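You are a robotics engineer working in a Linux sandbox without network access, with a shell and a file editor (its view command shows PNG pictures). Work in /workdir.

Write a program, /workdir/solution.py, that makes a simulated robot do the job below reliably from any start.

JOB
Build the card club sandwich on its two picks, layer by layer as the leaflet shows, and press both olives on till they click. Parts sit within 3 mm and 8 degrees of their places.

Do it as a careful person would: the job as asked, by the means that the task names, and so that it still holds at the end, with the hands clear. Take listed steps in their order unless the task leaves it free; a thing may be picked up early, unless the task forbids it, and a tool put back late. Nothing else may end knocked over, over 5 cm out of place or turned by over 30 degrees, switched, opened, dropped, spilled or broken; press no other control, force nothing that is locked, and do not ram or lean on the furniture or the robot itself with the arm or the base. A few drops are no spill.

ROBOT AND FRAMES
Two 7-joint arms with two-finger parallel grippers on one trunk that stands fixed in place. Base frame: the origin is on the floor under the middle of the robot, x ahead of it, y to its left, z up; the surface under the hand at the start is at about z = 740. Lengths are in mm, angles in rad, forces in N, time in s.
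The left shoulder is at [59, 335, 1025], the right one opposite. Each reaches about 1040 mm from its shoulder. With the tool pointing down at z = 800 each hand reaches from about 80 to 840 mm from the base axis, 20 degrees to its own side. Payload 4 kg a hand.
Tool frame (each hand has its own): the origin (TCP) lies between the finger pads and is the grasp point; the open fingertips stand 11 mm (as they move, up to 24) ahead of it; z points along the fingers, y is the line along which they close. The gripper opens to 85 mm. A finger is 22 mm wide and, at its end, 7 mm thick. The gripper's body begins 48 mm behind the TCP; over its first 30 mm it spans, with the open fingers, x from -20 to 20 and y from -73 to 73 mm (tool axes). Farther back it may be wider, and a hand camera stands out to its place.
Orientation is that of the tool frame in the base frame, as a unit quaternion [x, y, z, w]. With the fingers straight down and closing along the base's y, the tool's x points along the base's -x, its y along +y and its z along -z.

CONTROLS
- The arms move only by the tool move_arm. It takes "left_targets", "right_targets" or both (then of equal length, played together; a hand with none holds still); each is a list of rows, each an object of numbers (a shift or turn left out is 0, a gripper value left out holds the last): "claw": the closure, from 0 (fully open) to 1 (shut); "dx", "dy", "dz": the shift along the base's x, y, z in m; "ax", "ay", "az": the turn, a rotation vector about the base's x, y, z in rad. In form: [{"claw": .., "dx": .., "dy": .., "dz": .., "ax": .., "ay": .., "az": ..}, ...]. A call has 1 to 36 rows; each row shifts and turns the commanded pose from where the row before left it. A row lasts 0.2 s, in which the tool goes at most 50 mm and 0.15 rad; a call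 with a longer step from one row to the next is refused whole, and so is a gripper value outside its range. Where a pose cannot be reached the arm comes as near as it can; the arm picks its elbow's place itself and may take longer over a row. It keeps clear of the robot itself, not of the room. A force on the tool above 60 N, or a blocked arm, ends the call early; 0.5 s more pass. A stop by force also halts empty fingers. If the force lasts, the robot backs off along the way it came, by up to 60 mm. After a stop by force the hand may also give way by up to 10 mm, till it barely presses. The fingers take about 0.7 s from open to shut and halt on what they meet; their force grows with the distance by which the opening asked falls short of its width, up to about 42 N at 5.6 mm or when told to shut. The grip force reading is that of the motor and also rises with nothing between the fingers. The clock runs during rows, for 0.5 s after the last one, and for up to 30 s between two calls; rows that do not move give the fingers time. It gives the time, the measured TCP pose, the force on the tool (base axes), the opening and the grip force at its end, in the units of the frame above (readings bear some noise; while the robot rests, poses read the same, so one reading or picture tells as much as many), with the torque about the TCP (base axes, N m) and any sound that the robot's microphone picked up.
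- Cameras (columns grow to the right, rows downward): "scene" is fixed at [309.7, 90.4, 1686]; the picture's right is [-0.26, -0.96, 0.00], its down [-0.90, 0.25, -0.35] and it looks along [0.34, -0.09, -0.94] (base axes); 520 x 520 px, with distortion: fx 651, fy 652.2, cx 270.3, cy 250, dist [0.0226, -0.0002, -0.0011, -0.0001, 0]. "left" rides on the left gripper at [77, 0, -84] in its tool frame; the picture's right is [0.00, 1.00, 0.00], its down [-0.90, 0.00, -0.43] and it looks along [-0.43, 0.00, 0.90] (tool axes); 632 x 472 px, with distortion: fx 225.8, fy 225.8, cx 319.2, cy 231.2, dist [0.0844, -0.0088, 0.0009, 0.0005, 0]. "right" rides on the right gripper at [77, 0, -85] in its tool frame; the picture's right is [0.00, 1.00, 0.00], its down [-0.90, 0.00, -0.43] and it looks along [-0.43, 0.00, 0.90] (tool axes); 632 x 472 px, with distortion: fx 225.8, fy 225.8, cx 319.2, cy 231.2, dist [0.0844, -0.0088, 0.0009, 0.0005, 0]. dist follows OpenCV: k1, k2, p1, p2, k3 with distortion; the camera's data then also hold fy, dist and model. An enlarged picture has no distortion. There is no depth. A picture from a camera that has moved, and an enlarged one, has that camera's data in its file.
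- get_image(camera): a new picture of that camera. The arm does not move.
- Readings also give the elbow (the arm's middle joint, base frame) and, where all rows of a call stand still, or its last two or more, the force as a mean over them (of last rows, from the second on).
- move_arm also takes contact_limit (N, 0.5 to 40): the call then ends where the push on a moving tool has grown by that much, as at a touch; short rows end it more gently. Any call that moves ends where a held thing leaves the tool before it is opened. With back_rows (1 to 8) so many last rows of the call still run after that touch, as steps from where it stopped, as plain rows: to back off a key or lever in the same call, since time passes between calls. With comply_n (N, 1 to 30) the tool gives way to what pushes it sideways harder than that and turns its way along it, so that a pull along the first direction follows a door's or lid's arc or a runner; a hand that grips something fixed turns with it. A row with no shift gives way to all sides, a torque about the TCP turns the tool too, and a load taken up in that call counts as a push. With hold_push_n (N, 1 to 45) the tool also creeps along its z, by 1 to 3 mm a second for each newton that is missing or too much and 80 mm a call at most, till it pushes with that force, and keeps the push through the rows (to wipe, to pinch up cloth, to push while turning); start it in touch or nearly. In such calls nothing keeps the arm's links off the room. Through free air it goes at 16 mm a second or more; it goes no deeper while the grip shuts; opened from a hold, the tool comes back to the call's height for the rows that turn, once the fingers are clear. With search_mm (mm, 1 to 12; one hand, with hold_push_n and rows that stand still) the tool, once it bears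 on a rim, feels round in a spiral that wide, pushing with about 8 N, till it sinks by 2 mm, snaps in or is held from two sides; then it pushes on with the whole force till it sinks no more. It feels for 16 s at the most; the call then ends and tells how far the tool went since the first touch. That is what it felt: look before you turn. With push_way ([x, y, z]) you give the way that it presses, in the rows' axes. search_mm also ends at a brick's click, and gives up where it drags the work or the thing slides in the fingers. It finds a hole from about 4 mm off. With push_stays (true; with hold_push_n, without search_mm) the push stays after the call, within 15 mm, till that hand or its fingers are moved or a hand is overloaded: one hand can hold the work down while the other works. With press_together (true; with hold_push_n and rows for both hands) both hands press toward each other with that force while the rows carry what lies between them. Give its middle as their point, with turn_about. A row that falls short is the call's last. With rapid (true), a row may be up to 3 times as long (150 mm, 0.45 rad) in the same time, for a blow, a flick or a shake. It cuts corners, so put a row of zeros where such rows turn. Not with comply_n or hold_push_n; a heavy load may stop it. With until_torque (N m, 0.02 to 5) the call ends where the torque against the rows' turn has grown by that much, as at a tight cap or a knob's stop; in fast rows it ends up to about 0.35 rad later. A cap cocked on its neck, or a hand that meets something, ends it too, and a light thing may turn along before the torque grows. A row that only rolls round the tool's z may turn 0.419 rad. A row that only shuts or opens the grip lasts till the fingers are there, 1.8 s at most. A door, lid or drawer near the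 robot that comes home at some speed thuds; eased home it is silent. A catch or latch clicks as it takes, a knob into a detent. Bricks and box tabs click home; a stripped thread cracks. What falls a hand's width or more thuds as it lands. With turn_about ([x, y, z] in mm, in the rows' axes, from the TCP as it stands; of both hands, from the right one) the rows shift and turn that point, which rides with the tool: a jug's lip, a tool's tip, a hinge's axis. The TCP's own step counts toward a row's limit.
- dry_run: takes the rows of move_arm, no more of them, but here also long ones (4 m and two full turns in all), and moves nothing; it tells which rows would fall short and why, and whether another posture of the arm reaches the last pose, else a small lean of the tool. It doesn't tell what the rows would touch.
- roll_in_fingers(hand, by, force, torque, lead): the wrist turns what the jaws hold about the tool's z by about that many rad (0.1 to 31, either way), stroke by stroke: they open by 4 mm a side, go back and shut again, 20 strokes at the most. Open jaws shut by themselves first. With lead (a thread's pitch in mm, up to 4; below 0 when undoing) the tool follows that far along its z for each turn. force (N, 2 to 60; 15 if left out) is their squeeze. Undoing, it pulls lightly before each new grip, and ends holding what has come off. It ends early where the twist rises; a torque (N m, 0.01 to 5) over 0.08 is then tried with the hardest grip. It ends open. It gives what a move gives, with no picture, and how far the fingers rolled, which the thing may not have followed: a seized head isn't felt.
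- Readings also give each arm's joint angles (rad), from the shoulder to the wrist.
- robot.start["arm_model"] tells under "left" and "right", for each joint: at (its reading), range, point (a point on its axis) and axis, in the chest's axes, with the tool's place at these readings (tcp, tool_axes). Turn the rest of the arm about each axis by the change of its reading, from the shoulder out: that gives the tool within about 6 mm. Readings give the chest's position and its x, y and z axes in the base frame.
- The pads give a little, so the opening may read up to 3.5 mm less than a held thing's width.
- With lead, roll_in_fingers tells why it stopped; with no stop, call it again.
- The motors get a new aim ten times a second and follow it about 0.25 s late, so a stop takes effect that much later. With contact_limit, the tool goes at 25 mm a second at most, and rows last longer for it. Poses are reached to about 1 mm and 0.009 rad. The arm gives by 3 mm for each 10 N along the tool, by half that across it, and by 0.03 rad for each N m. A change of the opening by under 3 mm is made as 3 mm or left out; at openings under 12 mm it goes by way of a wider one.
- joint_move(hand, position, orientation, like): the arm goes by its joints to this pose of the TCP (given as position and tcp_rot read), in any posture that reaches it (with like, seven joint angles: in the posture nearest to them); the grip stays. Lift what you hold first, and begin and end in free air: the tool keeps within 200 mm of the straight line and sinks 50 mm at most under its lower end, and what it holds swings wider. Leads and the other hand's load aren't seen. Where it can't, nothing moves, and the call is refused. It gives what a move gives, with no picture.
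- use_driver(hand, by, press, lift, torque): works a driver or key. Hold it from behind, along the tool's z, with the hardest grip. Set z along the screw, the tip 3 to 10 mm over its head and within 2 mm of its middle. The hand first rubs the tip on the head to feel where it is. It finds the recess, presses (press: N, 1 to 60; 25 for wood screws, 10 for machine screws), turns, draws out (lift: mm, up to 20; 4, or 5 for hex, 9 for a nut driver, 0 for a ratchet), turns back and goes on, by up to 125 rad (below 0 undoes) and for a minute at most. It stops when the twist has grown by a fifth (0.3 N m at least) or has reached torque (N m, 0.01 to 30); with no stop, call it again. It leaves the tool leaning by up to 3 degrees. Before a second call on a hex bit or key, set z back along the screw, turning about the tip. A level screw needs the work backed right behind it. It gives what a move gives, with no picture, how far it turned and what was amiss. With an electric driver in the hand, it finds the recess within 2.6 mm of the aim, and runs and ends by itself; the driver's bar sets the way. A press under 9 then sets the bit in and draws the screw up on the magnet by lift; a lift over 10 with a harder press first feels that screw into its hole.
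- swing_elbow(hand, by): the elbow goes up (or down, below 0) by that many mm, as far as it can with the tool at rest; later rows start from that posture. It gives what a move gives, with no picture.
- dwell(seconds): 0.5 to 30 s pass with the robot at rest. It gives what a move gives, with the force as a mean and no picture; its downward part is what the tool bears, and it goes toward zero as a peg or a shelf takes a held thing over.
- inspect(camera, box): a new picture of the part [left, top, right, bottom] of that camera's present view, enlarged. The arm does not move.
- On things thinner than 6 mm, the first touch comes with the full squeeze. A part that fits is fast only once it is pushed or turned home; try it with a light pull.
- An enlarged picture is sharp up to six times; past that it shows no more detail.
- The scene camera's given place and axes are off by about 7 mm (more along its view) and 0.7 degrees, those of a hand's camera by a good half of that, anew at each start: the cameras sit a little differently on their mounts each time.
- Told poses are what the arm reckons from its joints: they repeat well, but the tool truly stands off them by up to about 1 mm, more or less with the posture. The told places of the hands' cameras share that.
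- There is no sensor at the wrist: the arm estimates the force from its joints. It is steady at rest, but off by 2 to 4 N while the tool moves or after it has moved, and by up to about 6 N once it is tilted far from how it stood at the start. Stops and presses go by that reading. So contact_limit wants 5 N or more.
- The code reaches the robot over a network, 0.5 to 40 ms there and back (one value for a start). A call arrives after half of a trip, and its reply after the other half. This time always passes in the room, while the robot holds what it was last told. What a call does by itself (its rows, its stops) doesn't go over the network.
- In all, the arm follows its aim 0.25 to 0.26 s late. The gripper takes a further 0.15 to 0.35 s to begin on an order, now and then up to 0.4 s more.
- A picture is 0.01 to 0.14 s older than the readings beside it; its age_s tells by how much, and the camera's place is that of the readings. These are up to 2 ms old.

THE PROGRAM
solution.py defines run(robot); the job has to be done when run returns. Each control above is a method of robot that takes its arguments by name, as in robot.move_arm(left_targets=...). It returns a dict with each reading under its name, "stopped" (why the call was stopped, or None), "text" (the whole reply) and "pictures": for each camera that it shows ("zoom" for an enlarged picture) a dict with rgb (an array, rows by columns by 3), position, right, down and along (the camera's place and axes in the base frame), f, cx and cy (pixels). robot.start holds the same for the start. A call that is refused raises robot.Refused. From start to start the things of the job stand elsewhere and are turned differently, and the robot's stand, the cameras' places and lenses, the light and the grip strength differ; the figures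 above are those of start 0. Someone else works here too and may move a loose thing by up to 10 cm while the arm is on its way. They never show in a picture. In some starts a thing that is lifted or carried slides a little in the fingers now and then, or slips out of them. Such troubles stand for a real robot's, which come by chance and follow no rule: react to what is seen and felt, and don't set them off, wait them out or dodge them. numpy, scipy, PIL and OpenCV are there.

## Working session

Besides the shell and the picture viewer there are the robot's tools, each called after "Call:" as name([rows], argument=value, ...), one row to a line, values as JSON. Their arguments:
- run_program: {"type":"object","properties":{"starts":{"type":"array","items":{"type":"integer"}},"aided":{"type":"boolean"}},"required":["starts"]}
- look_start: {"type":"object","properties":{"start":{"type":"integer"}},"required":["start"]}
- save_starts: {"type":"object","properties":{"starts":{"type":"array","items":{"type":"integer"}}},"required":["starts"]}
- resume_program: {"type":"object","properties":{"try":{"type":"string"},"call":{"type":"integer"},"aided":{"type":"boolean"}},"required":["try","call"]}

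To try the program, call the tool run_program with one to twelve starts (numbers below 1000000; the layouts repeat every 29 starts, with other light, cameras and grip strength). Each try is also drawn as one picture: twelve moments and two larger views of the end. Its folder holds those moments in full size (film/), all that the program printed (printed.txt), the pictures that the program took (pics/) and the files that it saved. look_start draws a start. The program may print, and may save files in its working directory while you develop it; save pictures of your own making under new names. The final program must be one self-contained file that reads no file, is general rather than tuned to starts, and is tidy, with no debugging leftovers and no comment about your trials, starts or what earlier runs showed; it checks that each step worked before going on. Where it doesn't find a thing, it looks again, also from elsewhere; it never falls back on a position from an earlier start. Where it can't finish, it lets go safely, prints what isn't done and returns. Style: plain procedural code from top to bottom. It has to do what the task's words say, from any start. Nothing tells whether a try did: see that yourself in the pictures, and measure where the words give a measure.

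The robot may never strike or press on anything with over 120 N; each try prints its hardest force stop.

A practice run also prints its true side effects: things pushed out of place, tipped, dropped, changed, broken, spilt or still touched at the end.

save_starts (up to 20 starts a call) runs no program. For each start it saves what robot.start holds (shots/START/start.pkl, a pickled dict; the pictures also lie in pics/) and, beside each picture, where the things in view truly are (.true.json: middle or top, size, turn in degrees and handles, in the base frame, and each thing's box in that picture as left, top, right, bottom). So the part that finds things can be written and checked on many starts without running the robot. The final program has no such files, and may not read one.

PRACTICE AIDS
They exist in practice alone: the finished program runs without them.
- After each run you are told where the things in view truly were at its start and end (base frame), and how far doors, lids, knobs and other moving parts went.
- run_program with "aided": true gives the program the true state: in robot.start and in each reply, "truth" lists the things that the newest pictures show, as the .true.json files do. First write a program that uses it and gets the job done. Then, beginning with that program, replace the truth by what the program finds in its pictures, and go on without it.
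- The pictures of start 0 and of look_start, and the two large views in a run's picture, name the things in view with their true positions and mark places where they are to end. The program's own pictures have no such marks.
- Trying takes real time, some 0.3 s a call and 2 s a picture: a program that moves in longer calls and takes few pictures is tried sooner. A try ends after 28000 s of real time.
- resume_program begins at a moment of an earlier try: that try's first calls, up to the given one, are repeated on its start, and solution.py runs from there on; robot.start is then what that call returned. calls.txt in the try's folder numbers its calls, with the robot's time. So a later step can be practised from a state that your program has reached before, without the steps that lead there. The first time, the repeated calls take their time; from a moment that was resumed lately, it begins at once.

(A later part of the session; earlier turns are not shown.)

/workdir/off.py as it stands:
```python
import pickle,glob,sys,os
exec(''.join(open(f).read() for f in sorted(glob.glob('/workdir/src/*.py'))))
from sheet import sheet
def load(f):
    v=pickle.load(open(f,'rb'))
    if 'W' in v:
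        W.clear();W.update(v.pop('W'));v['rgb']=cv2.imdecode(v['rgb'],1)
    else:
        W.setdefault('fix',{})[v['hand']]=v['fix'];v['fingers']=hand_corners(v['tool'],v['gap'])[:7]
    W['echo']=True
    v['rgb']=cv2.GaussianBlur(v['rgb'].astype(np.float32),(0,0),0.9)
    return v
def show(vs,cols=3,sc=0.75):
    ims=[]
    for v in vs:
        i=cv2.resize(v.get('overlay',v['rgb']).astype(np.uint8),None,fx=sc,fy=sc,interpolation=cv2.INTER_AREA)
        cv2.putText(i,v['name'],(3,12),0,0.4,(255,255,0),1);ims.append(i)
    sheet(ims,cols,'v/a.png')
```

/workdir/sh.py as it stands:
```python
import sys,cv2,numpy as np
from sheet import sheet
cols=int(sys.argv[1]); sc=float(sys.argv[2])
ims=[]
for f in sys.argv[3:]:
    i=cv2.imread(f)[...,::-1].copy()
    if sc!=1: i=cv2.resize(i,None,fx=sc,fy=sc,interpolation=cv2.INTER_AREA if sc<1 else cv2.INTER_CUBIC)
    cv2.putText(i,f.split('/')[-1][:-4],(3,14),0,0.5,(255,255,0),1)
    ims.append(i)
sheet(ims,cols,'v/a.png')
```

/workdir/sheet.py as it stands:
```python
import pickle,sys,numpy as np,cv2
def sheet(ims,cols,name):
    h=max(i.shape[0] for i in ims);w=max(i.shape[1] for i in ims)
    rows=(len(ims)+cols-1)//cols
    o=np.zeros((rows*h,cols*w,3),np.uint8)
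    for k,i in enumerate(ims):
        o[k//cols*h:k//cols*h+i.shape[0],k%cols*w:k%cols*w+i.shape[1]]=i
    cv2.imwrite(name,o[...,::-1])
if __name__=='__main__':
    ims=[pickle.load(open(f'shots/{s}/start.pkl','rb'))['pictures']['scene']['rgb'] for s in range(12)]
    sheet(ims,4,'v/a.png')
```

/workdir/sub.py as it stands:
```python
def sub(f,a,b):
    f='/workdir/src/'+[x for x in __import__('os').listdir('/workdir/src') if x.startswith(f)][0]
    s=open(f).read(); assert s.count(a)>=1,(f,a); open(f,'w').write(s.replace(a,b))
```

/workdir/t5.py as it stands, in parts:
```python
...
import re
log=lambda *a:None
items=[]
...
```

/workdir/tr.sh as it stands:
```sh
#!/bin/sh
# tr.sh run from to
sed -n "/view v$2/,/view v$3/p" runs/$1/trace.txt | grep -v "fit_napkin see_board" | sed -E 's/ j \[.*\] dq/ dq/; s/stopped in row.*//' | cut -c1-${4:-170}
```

```bash
cd /workdir && sed -i 's/^log=lambda \*a:None/log=note=lambda *a:None/; /^for I in items: print/d' t5.py && time python3 t5.py
```

```text
101
share [0.96 0.91 0.9  0.98 0.97 0.76 0.88 0.99 0.92 0.91 0.9  0.88 0.86 0.88
 0.86 0.86 0.84 0.84 0.84 0.86 0.9  0.91 0.9  0.88 0.85 0.86 0.88 0.88
 0.88 1.   1.   0.89 0.9  1.   0.88 0.89 0.86 0.87 1.   0.97 0.92 0.87
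 0.9  1.   0.96 1.   0.97 1.   1.   0.96 0.9  0.89 0.88 0.88 0.88 0.88
 0.89 0.88 0.89 0.78 0.97 0.9  0.92 1.   0.92 0.81 0.96 0.89 0.89 0.9
 0.84 0.8  0.88 0.98 0.96 0.89 0.88 1.   0.9  0.9  0.88 0.76 0.86 0.86
 0.97 0.89 0.93 0.81 0.92 1.   0.98 0.88 0.89 0.88 1.   0.72 1.   0.9
 0.87 1.   0.97]
[ 5.69  7.9   8.69  8.88  8.94  8.44  6.92  5.03 11.94  3.88 11.82  3.67
  1.42] 0.062114055267938055
share [0.98 1.   0.99 0.98 1.   0.93 0.92 0.99 0.94 0.98 0.98 0.98 0.98 0.98
 0.98 0.98 0.98 0.98 0.98 0.98 1.   0.98 0.98 0.97 0.98 0.98 0.93 0.93
 0.96 0.99 0.98 0.92 0.89 0.97 0.84 0.98 0.92 0.92 1.   1.   0.97 0.96
 0.97 1.   0.98 1.   0.98 1.   1.   0.98 1.   0.94 0.95 0.95 0.93 0.93
 0.94 0.93 0.93 0.94 1.   1.   1.   0.98 0.99 0.88 0.97 1.   0.96 0.93
 0.94 0.95 0.93 0.98 1.   1.   1.   1.   0.92 0.95 0.99 0.89 0.96 0.86
 0.98 0.93 0.96 0.97 0.99 1.   0.98 0.96 0.93 1.   1.   0.96 0.98 1.
 0.96 1.   1.  ]
[ 5.77  7.94  8.7   8.89  8.95  8.44  6.84  5.03 11.97  3.74 11.72  3.68
  1.44] 0.060741734438325715
share [0.99 1.   0.99 0.98 1.   0.94 0.93 0.99 0.96 0.98 0.98 0.98 0.98 0.98
 0.98 0.98 0.98 0.98 0.98 0.98 0.98 0.97 0.98 0.98 0.97 0.96 0.89 0.93
 0.98 0.99 0.97 0.92 0.89 0.97 0.88 0.99 0.94 0.9  1.   1.   0.97 0.94
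 0.97 1.   0.98 1.   0.98 1.   1.   0.97 1.   0.95 0.93 0.96 0.95 0.95
 0.96 0.95 0.94 0.97 1.   1.   1.   0.98 0.99 0.9  0.97 1.   0.94 0.93
 0.94 0.96 0.93 0.98 1.   1.   0.99 1.   0.92 0.95 0.98 0.85 0.99 0.86
 0.98 0.87 0.94 0.97 0.97 1.   0.98 0.96 0.89 0.92 1.   0.96 0.98 1.
 0.96 1.   1.  ]
[ 5.79  7.95  8.71  8.9   8.96  8.44  6.82  5.03 11.98  3.71 11.71  3.69
  1.43] 0.061982675859600475
real	0m42.480s
user	0m42.486s
sys	0m0.156s
```

```bash
cd /workdir && cat > ed.py <<'EOF'
from sub import sub
sub('a_',"""OLIVE = ((-12, 5.6), (-8, 8.0), (-3.5, 9.0), (3.5, 9.0), (8.3, 7.8), (12, 4.6))
CAP = ((12, 3.5), (13.3, 3.5), (13.8, 2.0))""","""OLIVE = ((-12, 5.8), (-9, 7.95), (-6, 8.7), (0, 9.0), (3, 8.95), (6, 8.45), (9, 6.8), (10.7, 5.0), (12, 3.7))
CAP = ((11.7, 3.7), (12.4, 3.2), (12.95, 1.85), (13.15, 0.1))""")
EOF
python3 ed.py; ./tr.sh 015_start13 053 057 | grep -v "t=.*hop"; ./tr.sh 015_start5 054 057| grep -v "t=.*hop";  ./tr.sh 015_start13 071 076; ./tr.sh 015_start13 095 130 | grep -v "t=.*hop" | grep -v "^    olive" | cut -c1-150 | head -90
```

```text
  view v053_measure_grip
    fit see_layer measure_grip [645.8, -40.0, 841.7] yaw -89.1 z [0.0, -0.02, 1.0] moved [0.27, 0.13, -0.61] hit 119 / 119
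    layer ham 1.0 1.0 1.0
  held ham [-0.5, 0.3, 14.3] yaw 89.2 z [-0.01, -0.0, -1.0] change [0.28, -0.11, 0.61] 1.31
    fit fit_napkin fit_board [645.9, -39.2, 762.4] yaw -89.1 z [-0.0, -0.0, 1.0] moved [0.6, 0.62, 0.85] hit 76 / 76
  t=269.6 move r [646.5, -38.9, 849.7] err [-0.5, 0.5, -0.0] F [1.2, -1.7, -0.5] gap 60.0 18.3   
  t=271.3 move r [646.5, -38.9, 840.7] err [0.1, -1.0, -1.0] F [0.7, -3.1, 0.0] gap 60.0 18.7   
  view v054_slide_on
    fit see_threaded slide_on [645.9, -40.1, 825.5] yaw -89.2 z [-0.0, 0.0, 1.0] moved [-0.09, 0.05, 0.17] hit 102 / 103
    threaded ham 1.0 [-0.09, 0.05, 0.17] 0.17
  t=273.3 move r [646.5, -38.9, 816.7] err [-0.0, 0.9, 0.5] F [0.4, -1.6, -0.3] gap 60.0 18.6   
  t=274.2 claw r [646.5, -38.0, 817.2] err [0.0, 0.0, 0.0] F [0.4, -1.5, 0.0] gap 69.6 0.0   
  t=275.5 move r [646.5, -38.0, 876.7] err [-0.1, 0.3, 0.1] F [0.7, -2.3, 0.2] gap 69.6 0.0   
  view v055_add_part
    fit see_threaded add_part [646.1, -38.9, 802.7] yaw -91.0 z [-0.05, -0.06, 1.0] moved [0.21, 0.33, 3.84] hit 72 / 110
    threaded ham 0.71 [0.21, 0.33, 3.84] 4.79
== ham 1
  view v056_survey
    fit fit_tray survey [646.2, -38.7, 744.4] yaw 0.7 z [0.0, 0.0, 1.0] moved [1.96, 0.01, -0.63] hit 98 / 98
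    fit fit_napkin fit_board [647.4, -38.0, 762.8] yaw -89.2 z [0.0, 0.0, 1.0] moved [-0.01, -0.01, 0.03] hit 144 / 148
  view v057_survey
  view v054_slide_on
    fit see_threaded slide_on [645.4, 11.0, 828.3] yaw -90.2 z [-0.0, 0.01, 1.0] moved [0.49, -0.47, 0.08] hit 103 / 104
    threaded ham 1.0 [0.49, -0.47, 0.08] 0.24
  t=277.2 move r [644.0, 10.6, 817.0] err [0.0, 0.4, -0.5] F [0.8, 1.3, 1.0] gap 60.0 21.7   
  t=278.1 claw r [643.9, 10.9, 816.4] err [0.0, 0.0, 0.0] F [0.8, 1.3, 1.1] gap 69.6 0.0   
  t=279.6 move r [643.9, 10.9, 876.5] err [-0.2, 0.1, -0.4] F [0.6, 1.3, 0.8] gap 69.6 0.0   
  view v055_add_part
    fit see_threaded add_part [644.8, 11.1, 804.3] yaw -91.7 z [-0.03, -0.07, 1.0] moved [0.34, 0.48, 4.23] hit 70 / 108
    threaded ham 0.7 [0.34, 0.48, 4.23] 4.97
== ham 1
  view v056_survey
    fit fit_tray survey [644.2, 10.6, 745.4] yaw 0.7 z [-0.0, 0.0, 1.0] moved [-0.16, 0.01, 0.39] hit 98 / 98
    fit fit_napkin fit_board [644.3, 11.2, 764.5] yaw -89.3 z [0.0, 0.0, 1.0] moved [-0.01, -0.0, 0.06] hit 145 / 151
  view v057_survey
  view v071_take
    fit match_olive see_loose_olive [752.4, -210.6, 752.4] yaw -47.4 z [-0.89, -0.43, 0.17] moved [-1.07, -0.51, -1.79] hit 62 / 84
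    olive 834 0.74
  grasp first olive 12.67 right [753.3, -210.2, 771.7] yaw 26.1 z [0.23, 0.11, -0.97] 17.86
  t=353.1 move r [749.1, -212.3, 789.1] err [0.0, 0.1, -0.1] F [-0.4, -3.5, -0.5] gap 31.2 0.0   
  t=354.6 move r [753.3, -210.2, 771.7] err [-0.5, 0.9, -0.2] F [0.3, -2.9, -0.3] gap 31.2 0.1   
  t=355.9 claw r [753.7, -210.2, 771.7] err [0.0, 0.0, 0.0] F [0.6, -2.6, 0.7] gap 17.6 23.6   
  t=357.9 move r [753.7, -210.2, 885.9] err [-0.6, 0.0, -0.2] F [-0.1, -1.7, -0.9] gap 17.6 23.7   
  view v072_measure_grip
    fit match_olive see_held_olive [752.2, -210.7, 869.0] yaw -56.8 z [-0.89, -0.44, 0.07] moved [-0.51, -0.06, 1.17] hit 23 / 24
    olive 721 0.57
    fit match_olive see_held_olive [752.4, -210.6, 869.8] yaw -56.3 z [-0.89, -0.45, 0.07] moved [-0.25, -0.02, 1.98] hit 23 / 23
    olive 738 0.57
  held first olive [-5.3, 0.0, 15.8] yaw 60.5 z [-0.95, -0.0, -0.32] change [0.11, 0.0, -1.04] 3.84
  seat first olive 4.07 [-14.0, 0.0, 68.3] yaw -15.0 z [0.0, 0.0, 1.0]
  t=361.8 hop r [704.9, -150.8, 888.1] err [-0.1, 0.4, 0.2] F [-0.1, -1.7, 1.0] gap 18.0 24.2 dq 0.03  
  t=364.9 hop r [658.7, -83.4, 886.3] err [-0.2, 0.2, -0.1] F [0.3, -1.7, 0.3] gap 18.0 23.5 dq 0.01  
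  view v073_thread
    fit fit_napkin fit_board [647.3, -40.3, 762.1] yaw -89.2 z [-0.0, 0.0, 1.0] moved [-0.01, 0.01, -0.01] hit 115 / 115
  t=368.2 hop r [651.6, -42.4, 936.5] err [0.6, -0.7, -0.2] F [-0.1, -1.3, -2.9] gap 18.0 24.1 dq 0.03  
  t=372.2 move r [651.6, -42.4, 852.2] err [-0.4, 1.2, 0.3] F [0.4, -1.4, -2.1] gap 18.0 24.1   
  view v074_measure_grip
    fit match_olive see_held_olive [645.2, -25.2, 851.4] yaw -104.2 z [-0.03, -0.06, 1.0] moved [0.18, -0.25, 0.67] hit 25 / 28
    olive 48 0.62
    fit match_olive see_held_olive [645.8, -25.0, 849.9] yaw -140.1 z [-0.06, 0.96, 0.26] moved [0.48, 0.23, -1.57] hit 16 / 27
    olive 164 0.4
  held first olive NOT SEEN
  t=374.1 move r [651.6, -42.4, 860.2] err [0.1, -0.5, 0.1] F [-1.3, -1.0, -2.2] gap 18.0 24.2   
  view v075_measure_grip
    fit match_olive see_held_olive [645.8, -26.9, 859.3] yaw -104.1 z [-0.03, -0.07, 1.0] moved [-0.04, -0.32, 0.69] hit 25 / 28
    olive 106 0.62
    fit match_olive see_held_olive [645.0, -26.2, 856.2] yaw -121.7 z [-0.42, 0.76, 0.5] moved [-1.04, 0.42, -2.8] hit 30 / 33
    olive 205 0.75
  held first olive NOT SEEN
  seat first olive 3.03 [-14.0, 0.0, 68.3] yaw -15.0 z [0.0, 0.0, 1.0]
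  t=376.3 move r [651.7, -42.9, 936.7] err [-0.5, -0.4, -0.3] F [-1.3, -3.0, -3.9] gap 18.0 23.8   
  t=378.8 hop r [659.2, -83.9, 886.3] err [-0.0, -0.1, 0.4] F [-0.4, -2.7, 0.6] gap 18.0 23.8 dq 0.01  
  view v076_thread
  view v095_take
    fit match_olive see_loose_olive [676.5, -197.1, 753.3] yaw 92.9 z [-1.0, -0.01, 0.06] moved [0.21, -0.02, -0.31] hit 88 / 96
  grasp second olive 6.13 right [676.1, -197.1, 769.7] yaw -179.2 z [0.0, 0.0, -1.0] 17.86
  t=551.6 move r [676.1, -197.1, 787.7] err [-1.2, -0.1, -0.7] F [-1.9, -2.0, 0.3] gap 30.4 0.0   
  t=553.1 move r [676.1, -197.1, 769.7] err [0.6, -0.5, 0.4] F [-0.2, -1.1, -1.1] gap 30.4 0.0   
  t=554.5 claw r [676.7, -197.6, 770.1] err [0.0, 0.0, 0.0] F [-0.5, -1.5, -1.4] gap 17.6 23.9   
  t=556.4 move r [676.7, -197.6, 884.0] err [0.5, 0.5, 0.0] F [0.5, -1.7, -0.5] gap 17.6 23.7   
  view v096_measure_grip
    fit match_olive see_held_olive [676.6, -196.6, 868.0] yaw 91.5 z [-1.0, -0.01, 0.04] moved [0.37, -0.25, 0.35] hit 47 / 48
  held second olive [0.6, 0.5, 16.0] yaw 88.9 z [1.0, 0.0, -0.04] change [-0.05, 0.55, -0.11] 2.15
  seat second olive 4.18 [14.0, 0.0, 68.3] yaw 120.0 z [0.0, 0.0, 1.0]
  view v097_thread
    fit fit_napkin fit_board [647.3, -39.3, 761.9] yaw -89.5 z [-0.0, 0.0, 1.0] moved [0.0, -0.0, 0.01] hit 102 / 103
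  t=571.4 move r [647.1, -69.3, 851.9] err [0.2, 0.2, 0.6] F [-0.5, -1.7, -1.8] gap 17.6 24.0   
  view v098_measure_grip
    fit match_olive see_held_olive [646.8, -53.8, 851.3] yaw 30.3 z [0.0, 0.0, 1.0] moved [0.38, -0.17, -0.55] hit 48 / 48
  held second olive [-0.6, -0.3, 15.4] yaw 88.9 z [1.0, 0.0, -0.04] change [-1.19, -0.83, -0.61] 0.15
    fit board_stayed thread [647.3, -39.3, 761.9] yaw -89.5 z [0.0, 0.0, 1.0] moved [0.0, 0.0, 0.0] hit 0 / 0
  t=572.8 move r [647.9, -68.7, 845.5] err [-0.1, -0.6, -0.1] F [-0.7, -1.7, -3.2] gap 17.6 23.6   
  t=574.5 move r [647.9, -68.7, 836.5] err [0.4, 0.3, -0.1] F [0.0, -1.9, -2.3] gap 17.6 23.3   
  view v099_slide_on
    fit match_olive see_threaded [648.4, -47.1, 840.3] yaw 30.9 z [-0.08, 0.09, 0.99] moved [1.11, 0.62, -1.39] hit 42 / 67
    threaded second olive 0.63 [0.78, 5.98, 5.09] 6.89
  t=576.3 move r [647.1, -69.3, 859.9] err [-0.2, -0.4, 0.5] F [-1.6, -2.6, -2.9] gap 17.6 23.7   
  view v100_measure_grip
    fit match_olive see_held_olive [646.1, -53.9, 859.4] yaw 30.2 z [-0.01, -0.0, 1.0] moved [0.03, -0.34, -0.84] hit 46 / 48
  held second olive [-0.5, -0.6, 15.8] yaw 88.5 z [1.0, -0.0, -0.04] change [0.11, -0.36, 0.42] 0.33
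  seat second olive 1.99 [14.0, 0.0, 68.3] yaw 120.0 z [0.0, 0.0, 1.0]
  t=577.7 move r [646.9, -69.7, 920.4] err [0.1, 0.2, -0.2] F [-1.0, -1.9, -1.2] gap 17.6 23.4   
  view v101_thread
    fit fit_napkin fit_board [647.5, -39.1, 761.9] yaw -89.6 z [-0.0, 0.0, 1.0] moved [0.0, 0.0, -0.01] hit 101 / 103
  t=590.0 move r [648.5, -68.8, 853.0] err [-0.5, -0.1, 0.1] F [-1.4, -0.9, -2.1] gap 18.0 23.6   
  view v102_measure_grip
    fit match_olive see_held_olive [647.3, -53.6, 851.3] yaw 30.6 z [-0.02, 0.06, 1.0] moved [0.25, -0.45, -0.77] hit 39 / 49
    fit match_olive see_held_olive [647.2, -53.1, 851.3] yaw 30.5 z [-0.01, -0.04, 1.0] moved [0.16, -0.7, -1.69] hit 47 / 49
  held second olive [-1.2, -0.5, 15.9] yaw 86.5 z [1.0, -0.01, -0.08] change [-0.76, 0.18, 0.08] 2.48
    fit board_stayed thread [647.5, -39.1, 761.9] yaw -89.6 z [0.0, 0.0, 1.0] moved [0.0, 0.0, 0.0] hit 0 / 0
  t=592.1 move r [648.4, -68.8, 846.9] err [0.1, 0.3, -0.1] F [-0.7, -0.4, -2.4] gap 18.0 24.0   
  t=593.8 move r [648.4, -68.8, 837.9] err [0.0, 0.1, -0.5] F [-1.2, -1.5, -2.9] gap 18.0 23.6   
  view v103_slide_on
    fit match_olive see_threaded [648.4, -46.2, 840.7] yaw 30.6 z [-0.06, 0.1, 0.99] moved [1.11, 0.33, -1.42] hit 47 / 73
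    threaded second olive 0.64 [0.83, 6.75, 5.72] 6.91
  t=595.6 move r [648.5, -68.8, 861.0] err [-0.1, -0.3, 0.2] F [-0.8, -0.6, -4.1] gap 18.0 24.1   
  view v104_measure_grip
    fit match_olive see_held_olive [647.3, -52.6, 858.3] yaw 30.0 z [0.01, 0.07, 1.0] moved [-0.04, 0.22, -1.56] hit 42 / 54
    fit match_olive see_held_olive [647.4, -51.5, 858.0] yaw 30.2 z [0.01, -0.05, 1.0] moved [-0.41, 0.27, -3.09] hit 54 / 56
  held second olive [-2.4, -0.8, 17.8] yaw 87.3 z [0.99, 0.01, -0.1] change [-1.17, -0.37, 1.88] 1.7
  seat second olive 1.95 [14.0, 0.0, 68.3] yaw 120.0 z [0.0, 0.0, 1.0]
  t=597.6 move r [648.4, -69.1, 919.5] err [0.1, 0.2, -0.3] F [-1.2, -1.0, -1.1] gap 18.0 23.7   
  view v105_thread
    fit fit_napkin fit_board [647.8, -39.8, 761.8] yaw -89.6 z [-0.0, 0.0, 1.0] moved [-0.0, 0.0, -0.02] hit 100 / 101
  t=609.5 move r [649.0, -71.2, 856.0] err [0.2, 0.7, 0.2] F [-1.3, -1.6, -2.6] gap 18.0 23.5   
  view v106_measure_grip
    fit match_olive see_held_olive [648.8, -53.4, 851.3] yaw 30.3 z [-0.04, 0.08, 1.0] moved [0.6, -0.29, -0.78] hit 39 / 50
    fit match_olive see_held_olive [648.8, -52.9, 850.9] yaw 30.1 z [-0.03, 0.08, 1.0] moved [0.56, -1.18, -2.59] hit 39 / 51
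  held second olive [-3.2, -0.2, 17.5] yaw 88.2 z [1.0, -0.02, -0.02] change [-0.81, 0.59, -0.22] 4.97
    fit board_stayed thread [647.8, -39.8, 761.8] yaw -89.6 z [0.0, 0.0, 1.0] moved [0.0, 0.0, 0.0] hit 0 / 0
  t=611.5 move r [648.5, -71.2, 847.9] err [0.4, -0.7, -0.2] F [-2.2, -1.9, -1.3] gap 18.0 23.8   
  t=613.2 move r [648.5, -71.2, 838.9] err [-0.5, 1.2, 0.0] F [-0.6, -0.5, -1.8] gap 18.0 23.5   
  view v107_slide_on
    fit match_olive see_threaded [648.7, -47.4, 840.1] yaw 30.6 z [-0.1, 0.13, 0.99] moved [1.58, 0.12, -1.4] hit 37 / 64
    threaded second olive 0.58 [1.28, 5.14, 4.83] 9.11
  t=615.2 move r [649.0, -71.2, 864.0] err [0.1, -0.8, -0.4] F [0.0, -0.6, -3.1] gap 18.0 24.0   
  view v108_measure_grip
    fit match_olive see_held_olive [648.9, -54.9, 858.8] yaw 30.3 z [-0.04, 0.08, 1.0] moved [0.19, -0.32, -0.33] hit 36 / 50
    fit match_olive see_held_olive [648.8, -54.9, 858.9] yaw 30.3 z [-0.04, 0.07, 1.0] moved [0.14, -1.15, -1.12] hit 37 / 49
  held second olive [-3.2, -0.1, 17.5] yaw 88.0 z [1.0, -0.03, -0.01] change [-0.04, 0.19, -0.04] 0.83
  seat second olive 2.07 [14.0, 0.0, 68.3] yaw 120.0 z [0.0, 0.0, 1.0]
  t=617.3 move r [649.1, -72.0, 916.0] err [-0.4, 0.3, 0.4] F [-1.2, -1.4, -2.8] gap 18.0 24.0   
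  view v109_thread
    fit fit_napkin fit_board [646.9, -40.4, 762.1] yaw -89.7 z [-0.0, 0.0, 1.0] moved [-0.0, 0.0, -0.01] hit 100 / 100
  t=629.7 move r [647.4, -71.9, 855.5] err [-0.4, 0.4, -0.5] F [-0.9, -1.5, -1.6] gap 18.0 23.3   
  view v110_measure_grip
    fit match_olive see_held_olive [646.4, -54.2, 851.5] yaw 30.4 z [-0.01, 0.0, 1.0] moved [0.15, -0.36, -0.47] hit 37 / 49
    fit match_olive see_held_olive [646.3, -54.0, 851.4] yaw 30.3 z [-0.01, -0.0, 1.0] moved [0.12, -0.9, -1.49] hit 37 / 49
  held second olive [-3.4, -0.3, 17.4] yaw 87.6 z [1.0, -0.04, -0.01] change [-0.15, -0.24, -0.12] 0.49
    fit board_stayed thread [646.9, -40.4, 762.1] yaw -89.7 z [0.0, 0.0, 1.0] moved [0.0, 0.0, 0.0] hit 0 / 0
  t=631.7 move r [647.6, -71.8, 848.1] err [-0.3, 0.6, 0.6] F [-2.3, -3.1, -2.7] gap 18.0 24.2   
  t=633.4 move r [647.6, -71.8, 839.1] err [0.6, 0.4, -0.1] F [-1.9, -1.7, -1.8] gap 18.0 24.1   
  view v111_slide_on
    fit match_olive see_threaded [649.2, -48.9, 840.1] yaw 30.7 z [-0.14, 0.09, 0.99] moved [1.51, 0.52, -1.44] hit 35 / 63
    threaded second olive 0.56 [1.66, 5.19, 4.55] 9.75
  t=635.2 move r [647.4, -71.9, 863.5] err [-0.1, -1.1, 0.4] F [-1.1, -1.5, -0.5] gap 18.0 23.6   
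  view v112_measure_grip
    fit match_olive see_held_olive [646.6, -55.8, 860.8] yaw 30.3 z [0.02, -0.0, 1.0] moved [-0.09, -0.59, -0.15] hit 39 / 50
    fit match_olive see_held_olive [646.3, -55.2, 860.6] yaw 30.5 z [0.04, -0.01, 1.0] moved [0.03, -0.81, -1.35] hit 42 / 54
  held second olive [-2.9, -0.4, 17.3] yaw 88.7 z [1.0, -0.02, -0.01] change [0.48, -0.09, -0.09] 1.41
  seat second olive 2.0 [14.0, 0.0, 68.3] yaw 120.0 z [0.0, 0.0, 1.0]
  t=637.3 move r [647.3, -73.0, 922.9] err [-0.5, 0.2, 0.3] F [-0.9, -0.8, -1.8] gap 18.0 24.1   
  view v113_thread
```

```bash
cd /workdir && python3 sh.py 3 0.8 runs/015_start13/v0{55,72,74,98,99}*.jpg runs/015_start13/v106*.jpg runs/015_start13/v12{6,7}*.jpg runs/015_start5/v055*.jpg
```

```text
(no output)
```

View /workdir/v/a.png

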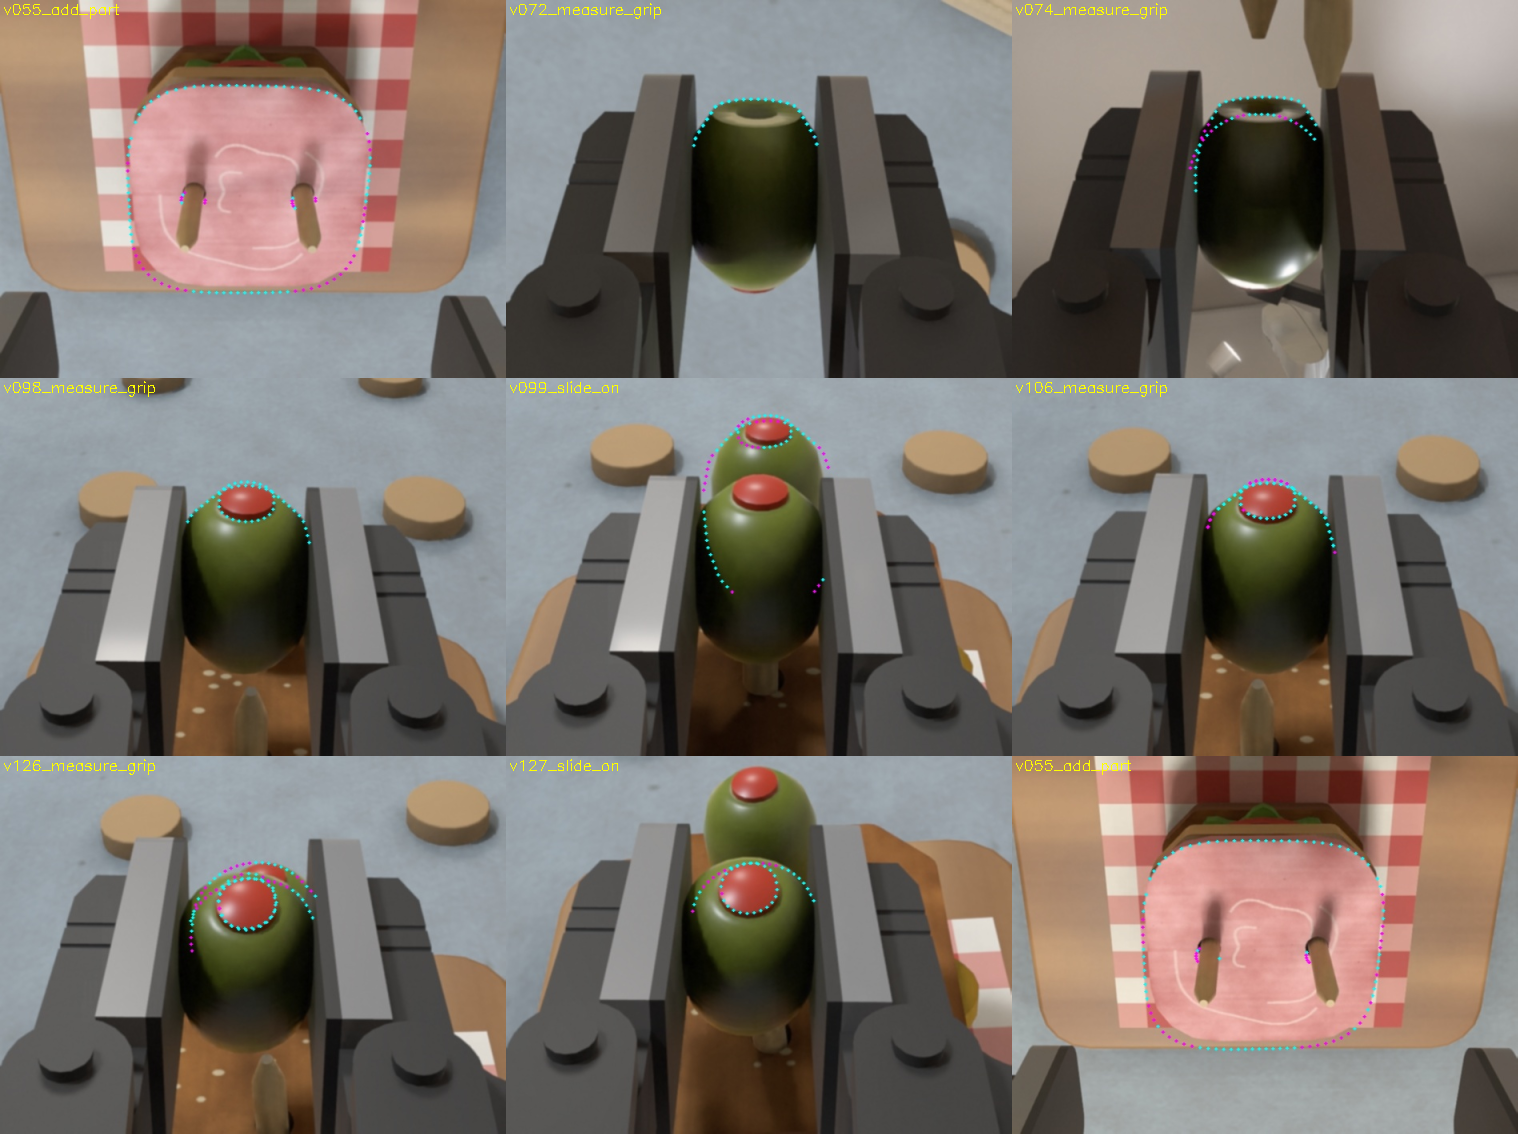

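```bash
cd /workdir && sed -n "/== first olive 0/,/view v079/p" runs/015_start0/trace.txt | grep -v "^    " | cut -c1-200; sed -n "/view v001/,/calibrated/p" runs/015_start0/trace.txt | grep "fit_board" | cut -c1-150
```

```text
== first olive 0
  grasp first olive 68.22 right [802.3, -197.8, 766.7] yaw -165.9 z [0.25, 0.06, -0.97] 19.35
  t=387.4 claw r [429.8, -470.1, 1000.4] err [0.0, 0.0, 0.0] F [1.1, 1.5, 2.4] gap 26.3 0.0   
  t=390.8 hop l [430.0, 470.0, 1000.0] err [-0.3, 0.2, 0.0] F [1.7, -0.3, 0.4] gap 67.0 0.0 j [-0.3, 0.3, 0.0, 1.7, -0.0, 1.2, 0.4] dq 0.03  
== first olive 1
  t=393.7 hop r [620.0, -197.9, 1010.0] err [0.1, -0.4, 0.3] F [2.0, 1.4, -0.6] gap 26.3 0.1 j [0.3, 0.4, -0.0, 1.6, 0.2, 0.8, -0.4] dq 0.04  
  view v075_survey
  view v076_survey
found first olive [802.2, -197.7, 749.0] yaw -60.4 z [-0.87, -0.49, 0.0]
  grasp first olive 68.63 right [802.6, -197.6, 766.7] yaw 14.6 z [0.25, 0.07, -0.97] 19.35
  t=395.7 claw r [620.2, -198.3, 1010.1] err [0.0, 0.0, 0.0] F [2.1, 1.3, -0.6] gap 26.3 0.2   
  t=398.5 hop r [794.6, -199.7, 885.5] err [0.1, -0.4, -0.8] F [-0.5, 1.7, 1.1] gap 26.3 0.0 j [0.2, 1.0, -0.0, 0.7, 0.0, 1.1, 0.1] dq 0.04  
  t=402.7 move r [794.6, -199.7, 797.6] err [-0.1, 0.5, 0.7] F [-0.1, 2.0, 1.1] gap 26.3 0.0   
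  view v077_take
  grasp first olive 56.07 right [803.2, -197.2, 766.7] yaw 14.4 z [0.25, 0.06, -0.97] 19.35
  t=404.2 claw r [794.8, -198.8, 798.6] err [0.0, 0.0, 0.0] F [0.7, 0.9, 1.3] gap 32.6 0.0   
  t=405.5 move r [798.7, -198.4, 784.0] err [-0.4, -0.7, -0.1] F [-2.5, 2.5, 0.0] gap 32.6 0.1   
  t=407.0 move r [803.2, -197.2, 766.7] err [0.3, 0.3, -0.2] F [-0.1, 1.5, 1.0] gap 32.6 0.1   
  t=408.3 claw r [803.5, -196.8, 766.7] err [0.0, 0.0, 0.0] F [-0.1, 1.5, 1.5] gap 18.1 41.7   
  t=410.2 move r [803.5, -196.8, 886.0] err [-0.2, 0.1, -0.2] F [0.5, 1.5, 0.0] gap 18.1 41.9   
  view v078_measure_grip
  held first olive [-2.6, 1.0, 18.1] yaw 56.4 z [-0.94, 0.07, -0.33] change [2.91, 1.04, 1.3] 11.65
  seat first olive 4.87 [-14.0, 0.0, 68.3] yaw -15.0 z [0.0, 0.0, 1.0]
REFUSED right [611.24, -50.77, 887.34] [0.34, 0.64, 0.0, 1.64, -0.58, 0.5, -2.25] it found no way there; nothing moved
  view v079_measure_grip
    fit fit_napkin fit_board [680.8, -49.2, 765.0] yaw -147.2 z [0.0, -0.0, 1.0] moved [-0.02, -0.02, 0.07] hit 169 / 169
    fit fit_napkin fit_board [680.4, -49.7, 764.8] yaw -147.2 z [0.0, -0.0, 1.0] moved [-0.01, 0.0, 0.02] hit 175 / 175
    fit fit_napkin fit_board [682.1, -50.5, 765.6] yaw -147.2 z [0.0, -0.01, 1.0] moved [-0.03, 0.0, 0.04] hit 155 / 155
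    fit fit_napkin fit_board [680.5, -50.4, 764.8] yaw -147.3 z [0.0, -0.0, 1.0] moved [0.0, -0.0, 0.01] hit 178 / 178
    fit fit_napkin fit_board [635.8, -14.9, 764.8] yaw -149.9 z [0.01, -0.0, 1.0] moved [0.0, -0.01, 0.01] hit 156 / 156
    fit fit_napkin fit_board [634.4, -13.1, 764.3] yaw -149.9 z [-0.0, -0.0, 1.0] moved [-0.01, 0.01, 0.02] hit 160 / 160
    fit fit_napkin fit_board [635.6, -12.4, 765.4] yaw -150.0 z [0.0, -0.0, 1.0] moved [-0.0, -0.01, 0.02] hit 157 / 157
```

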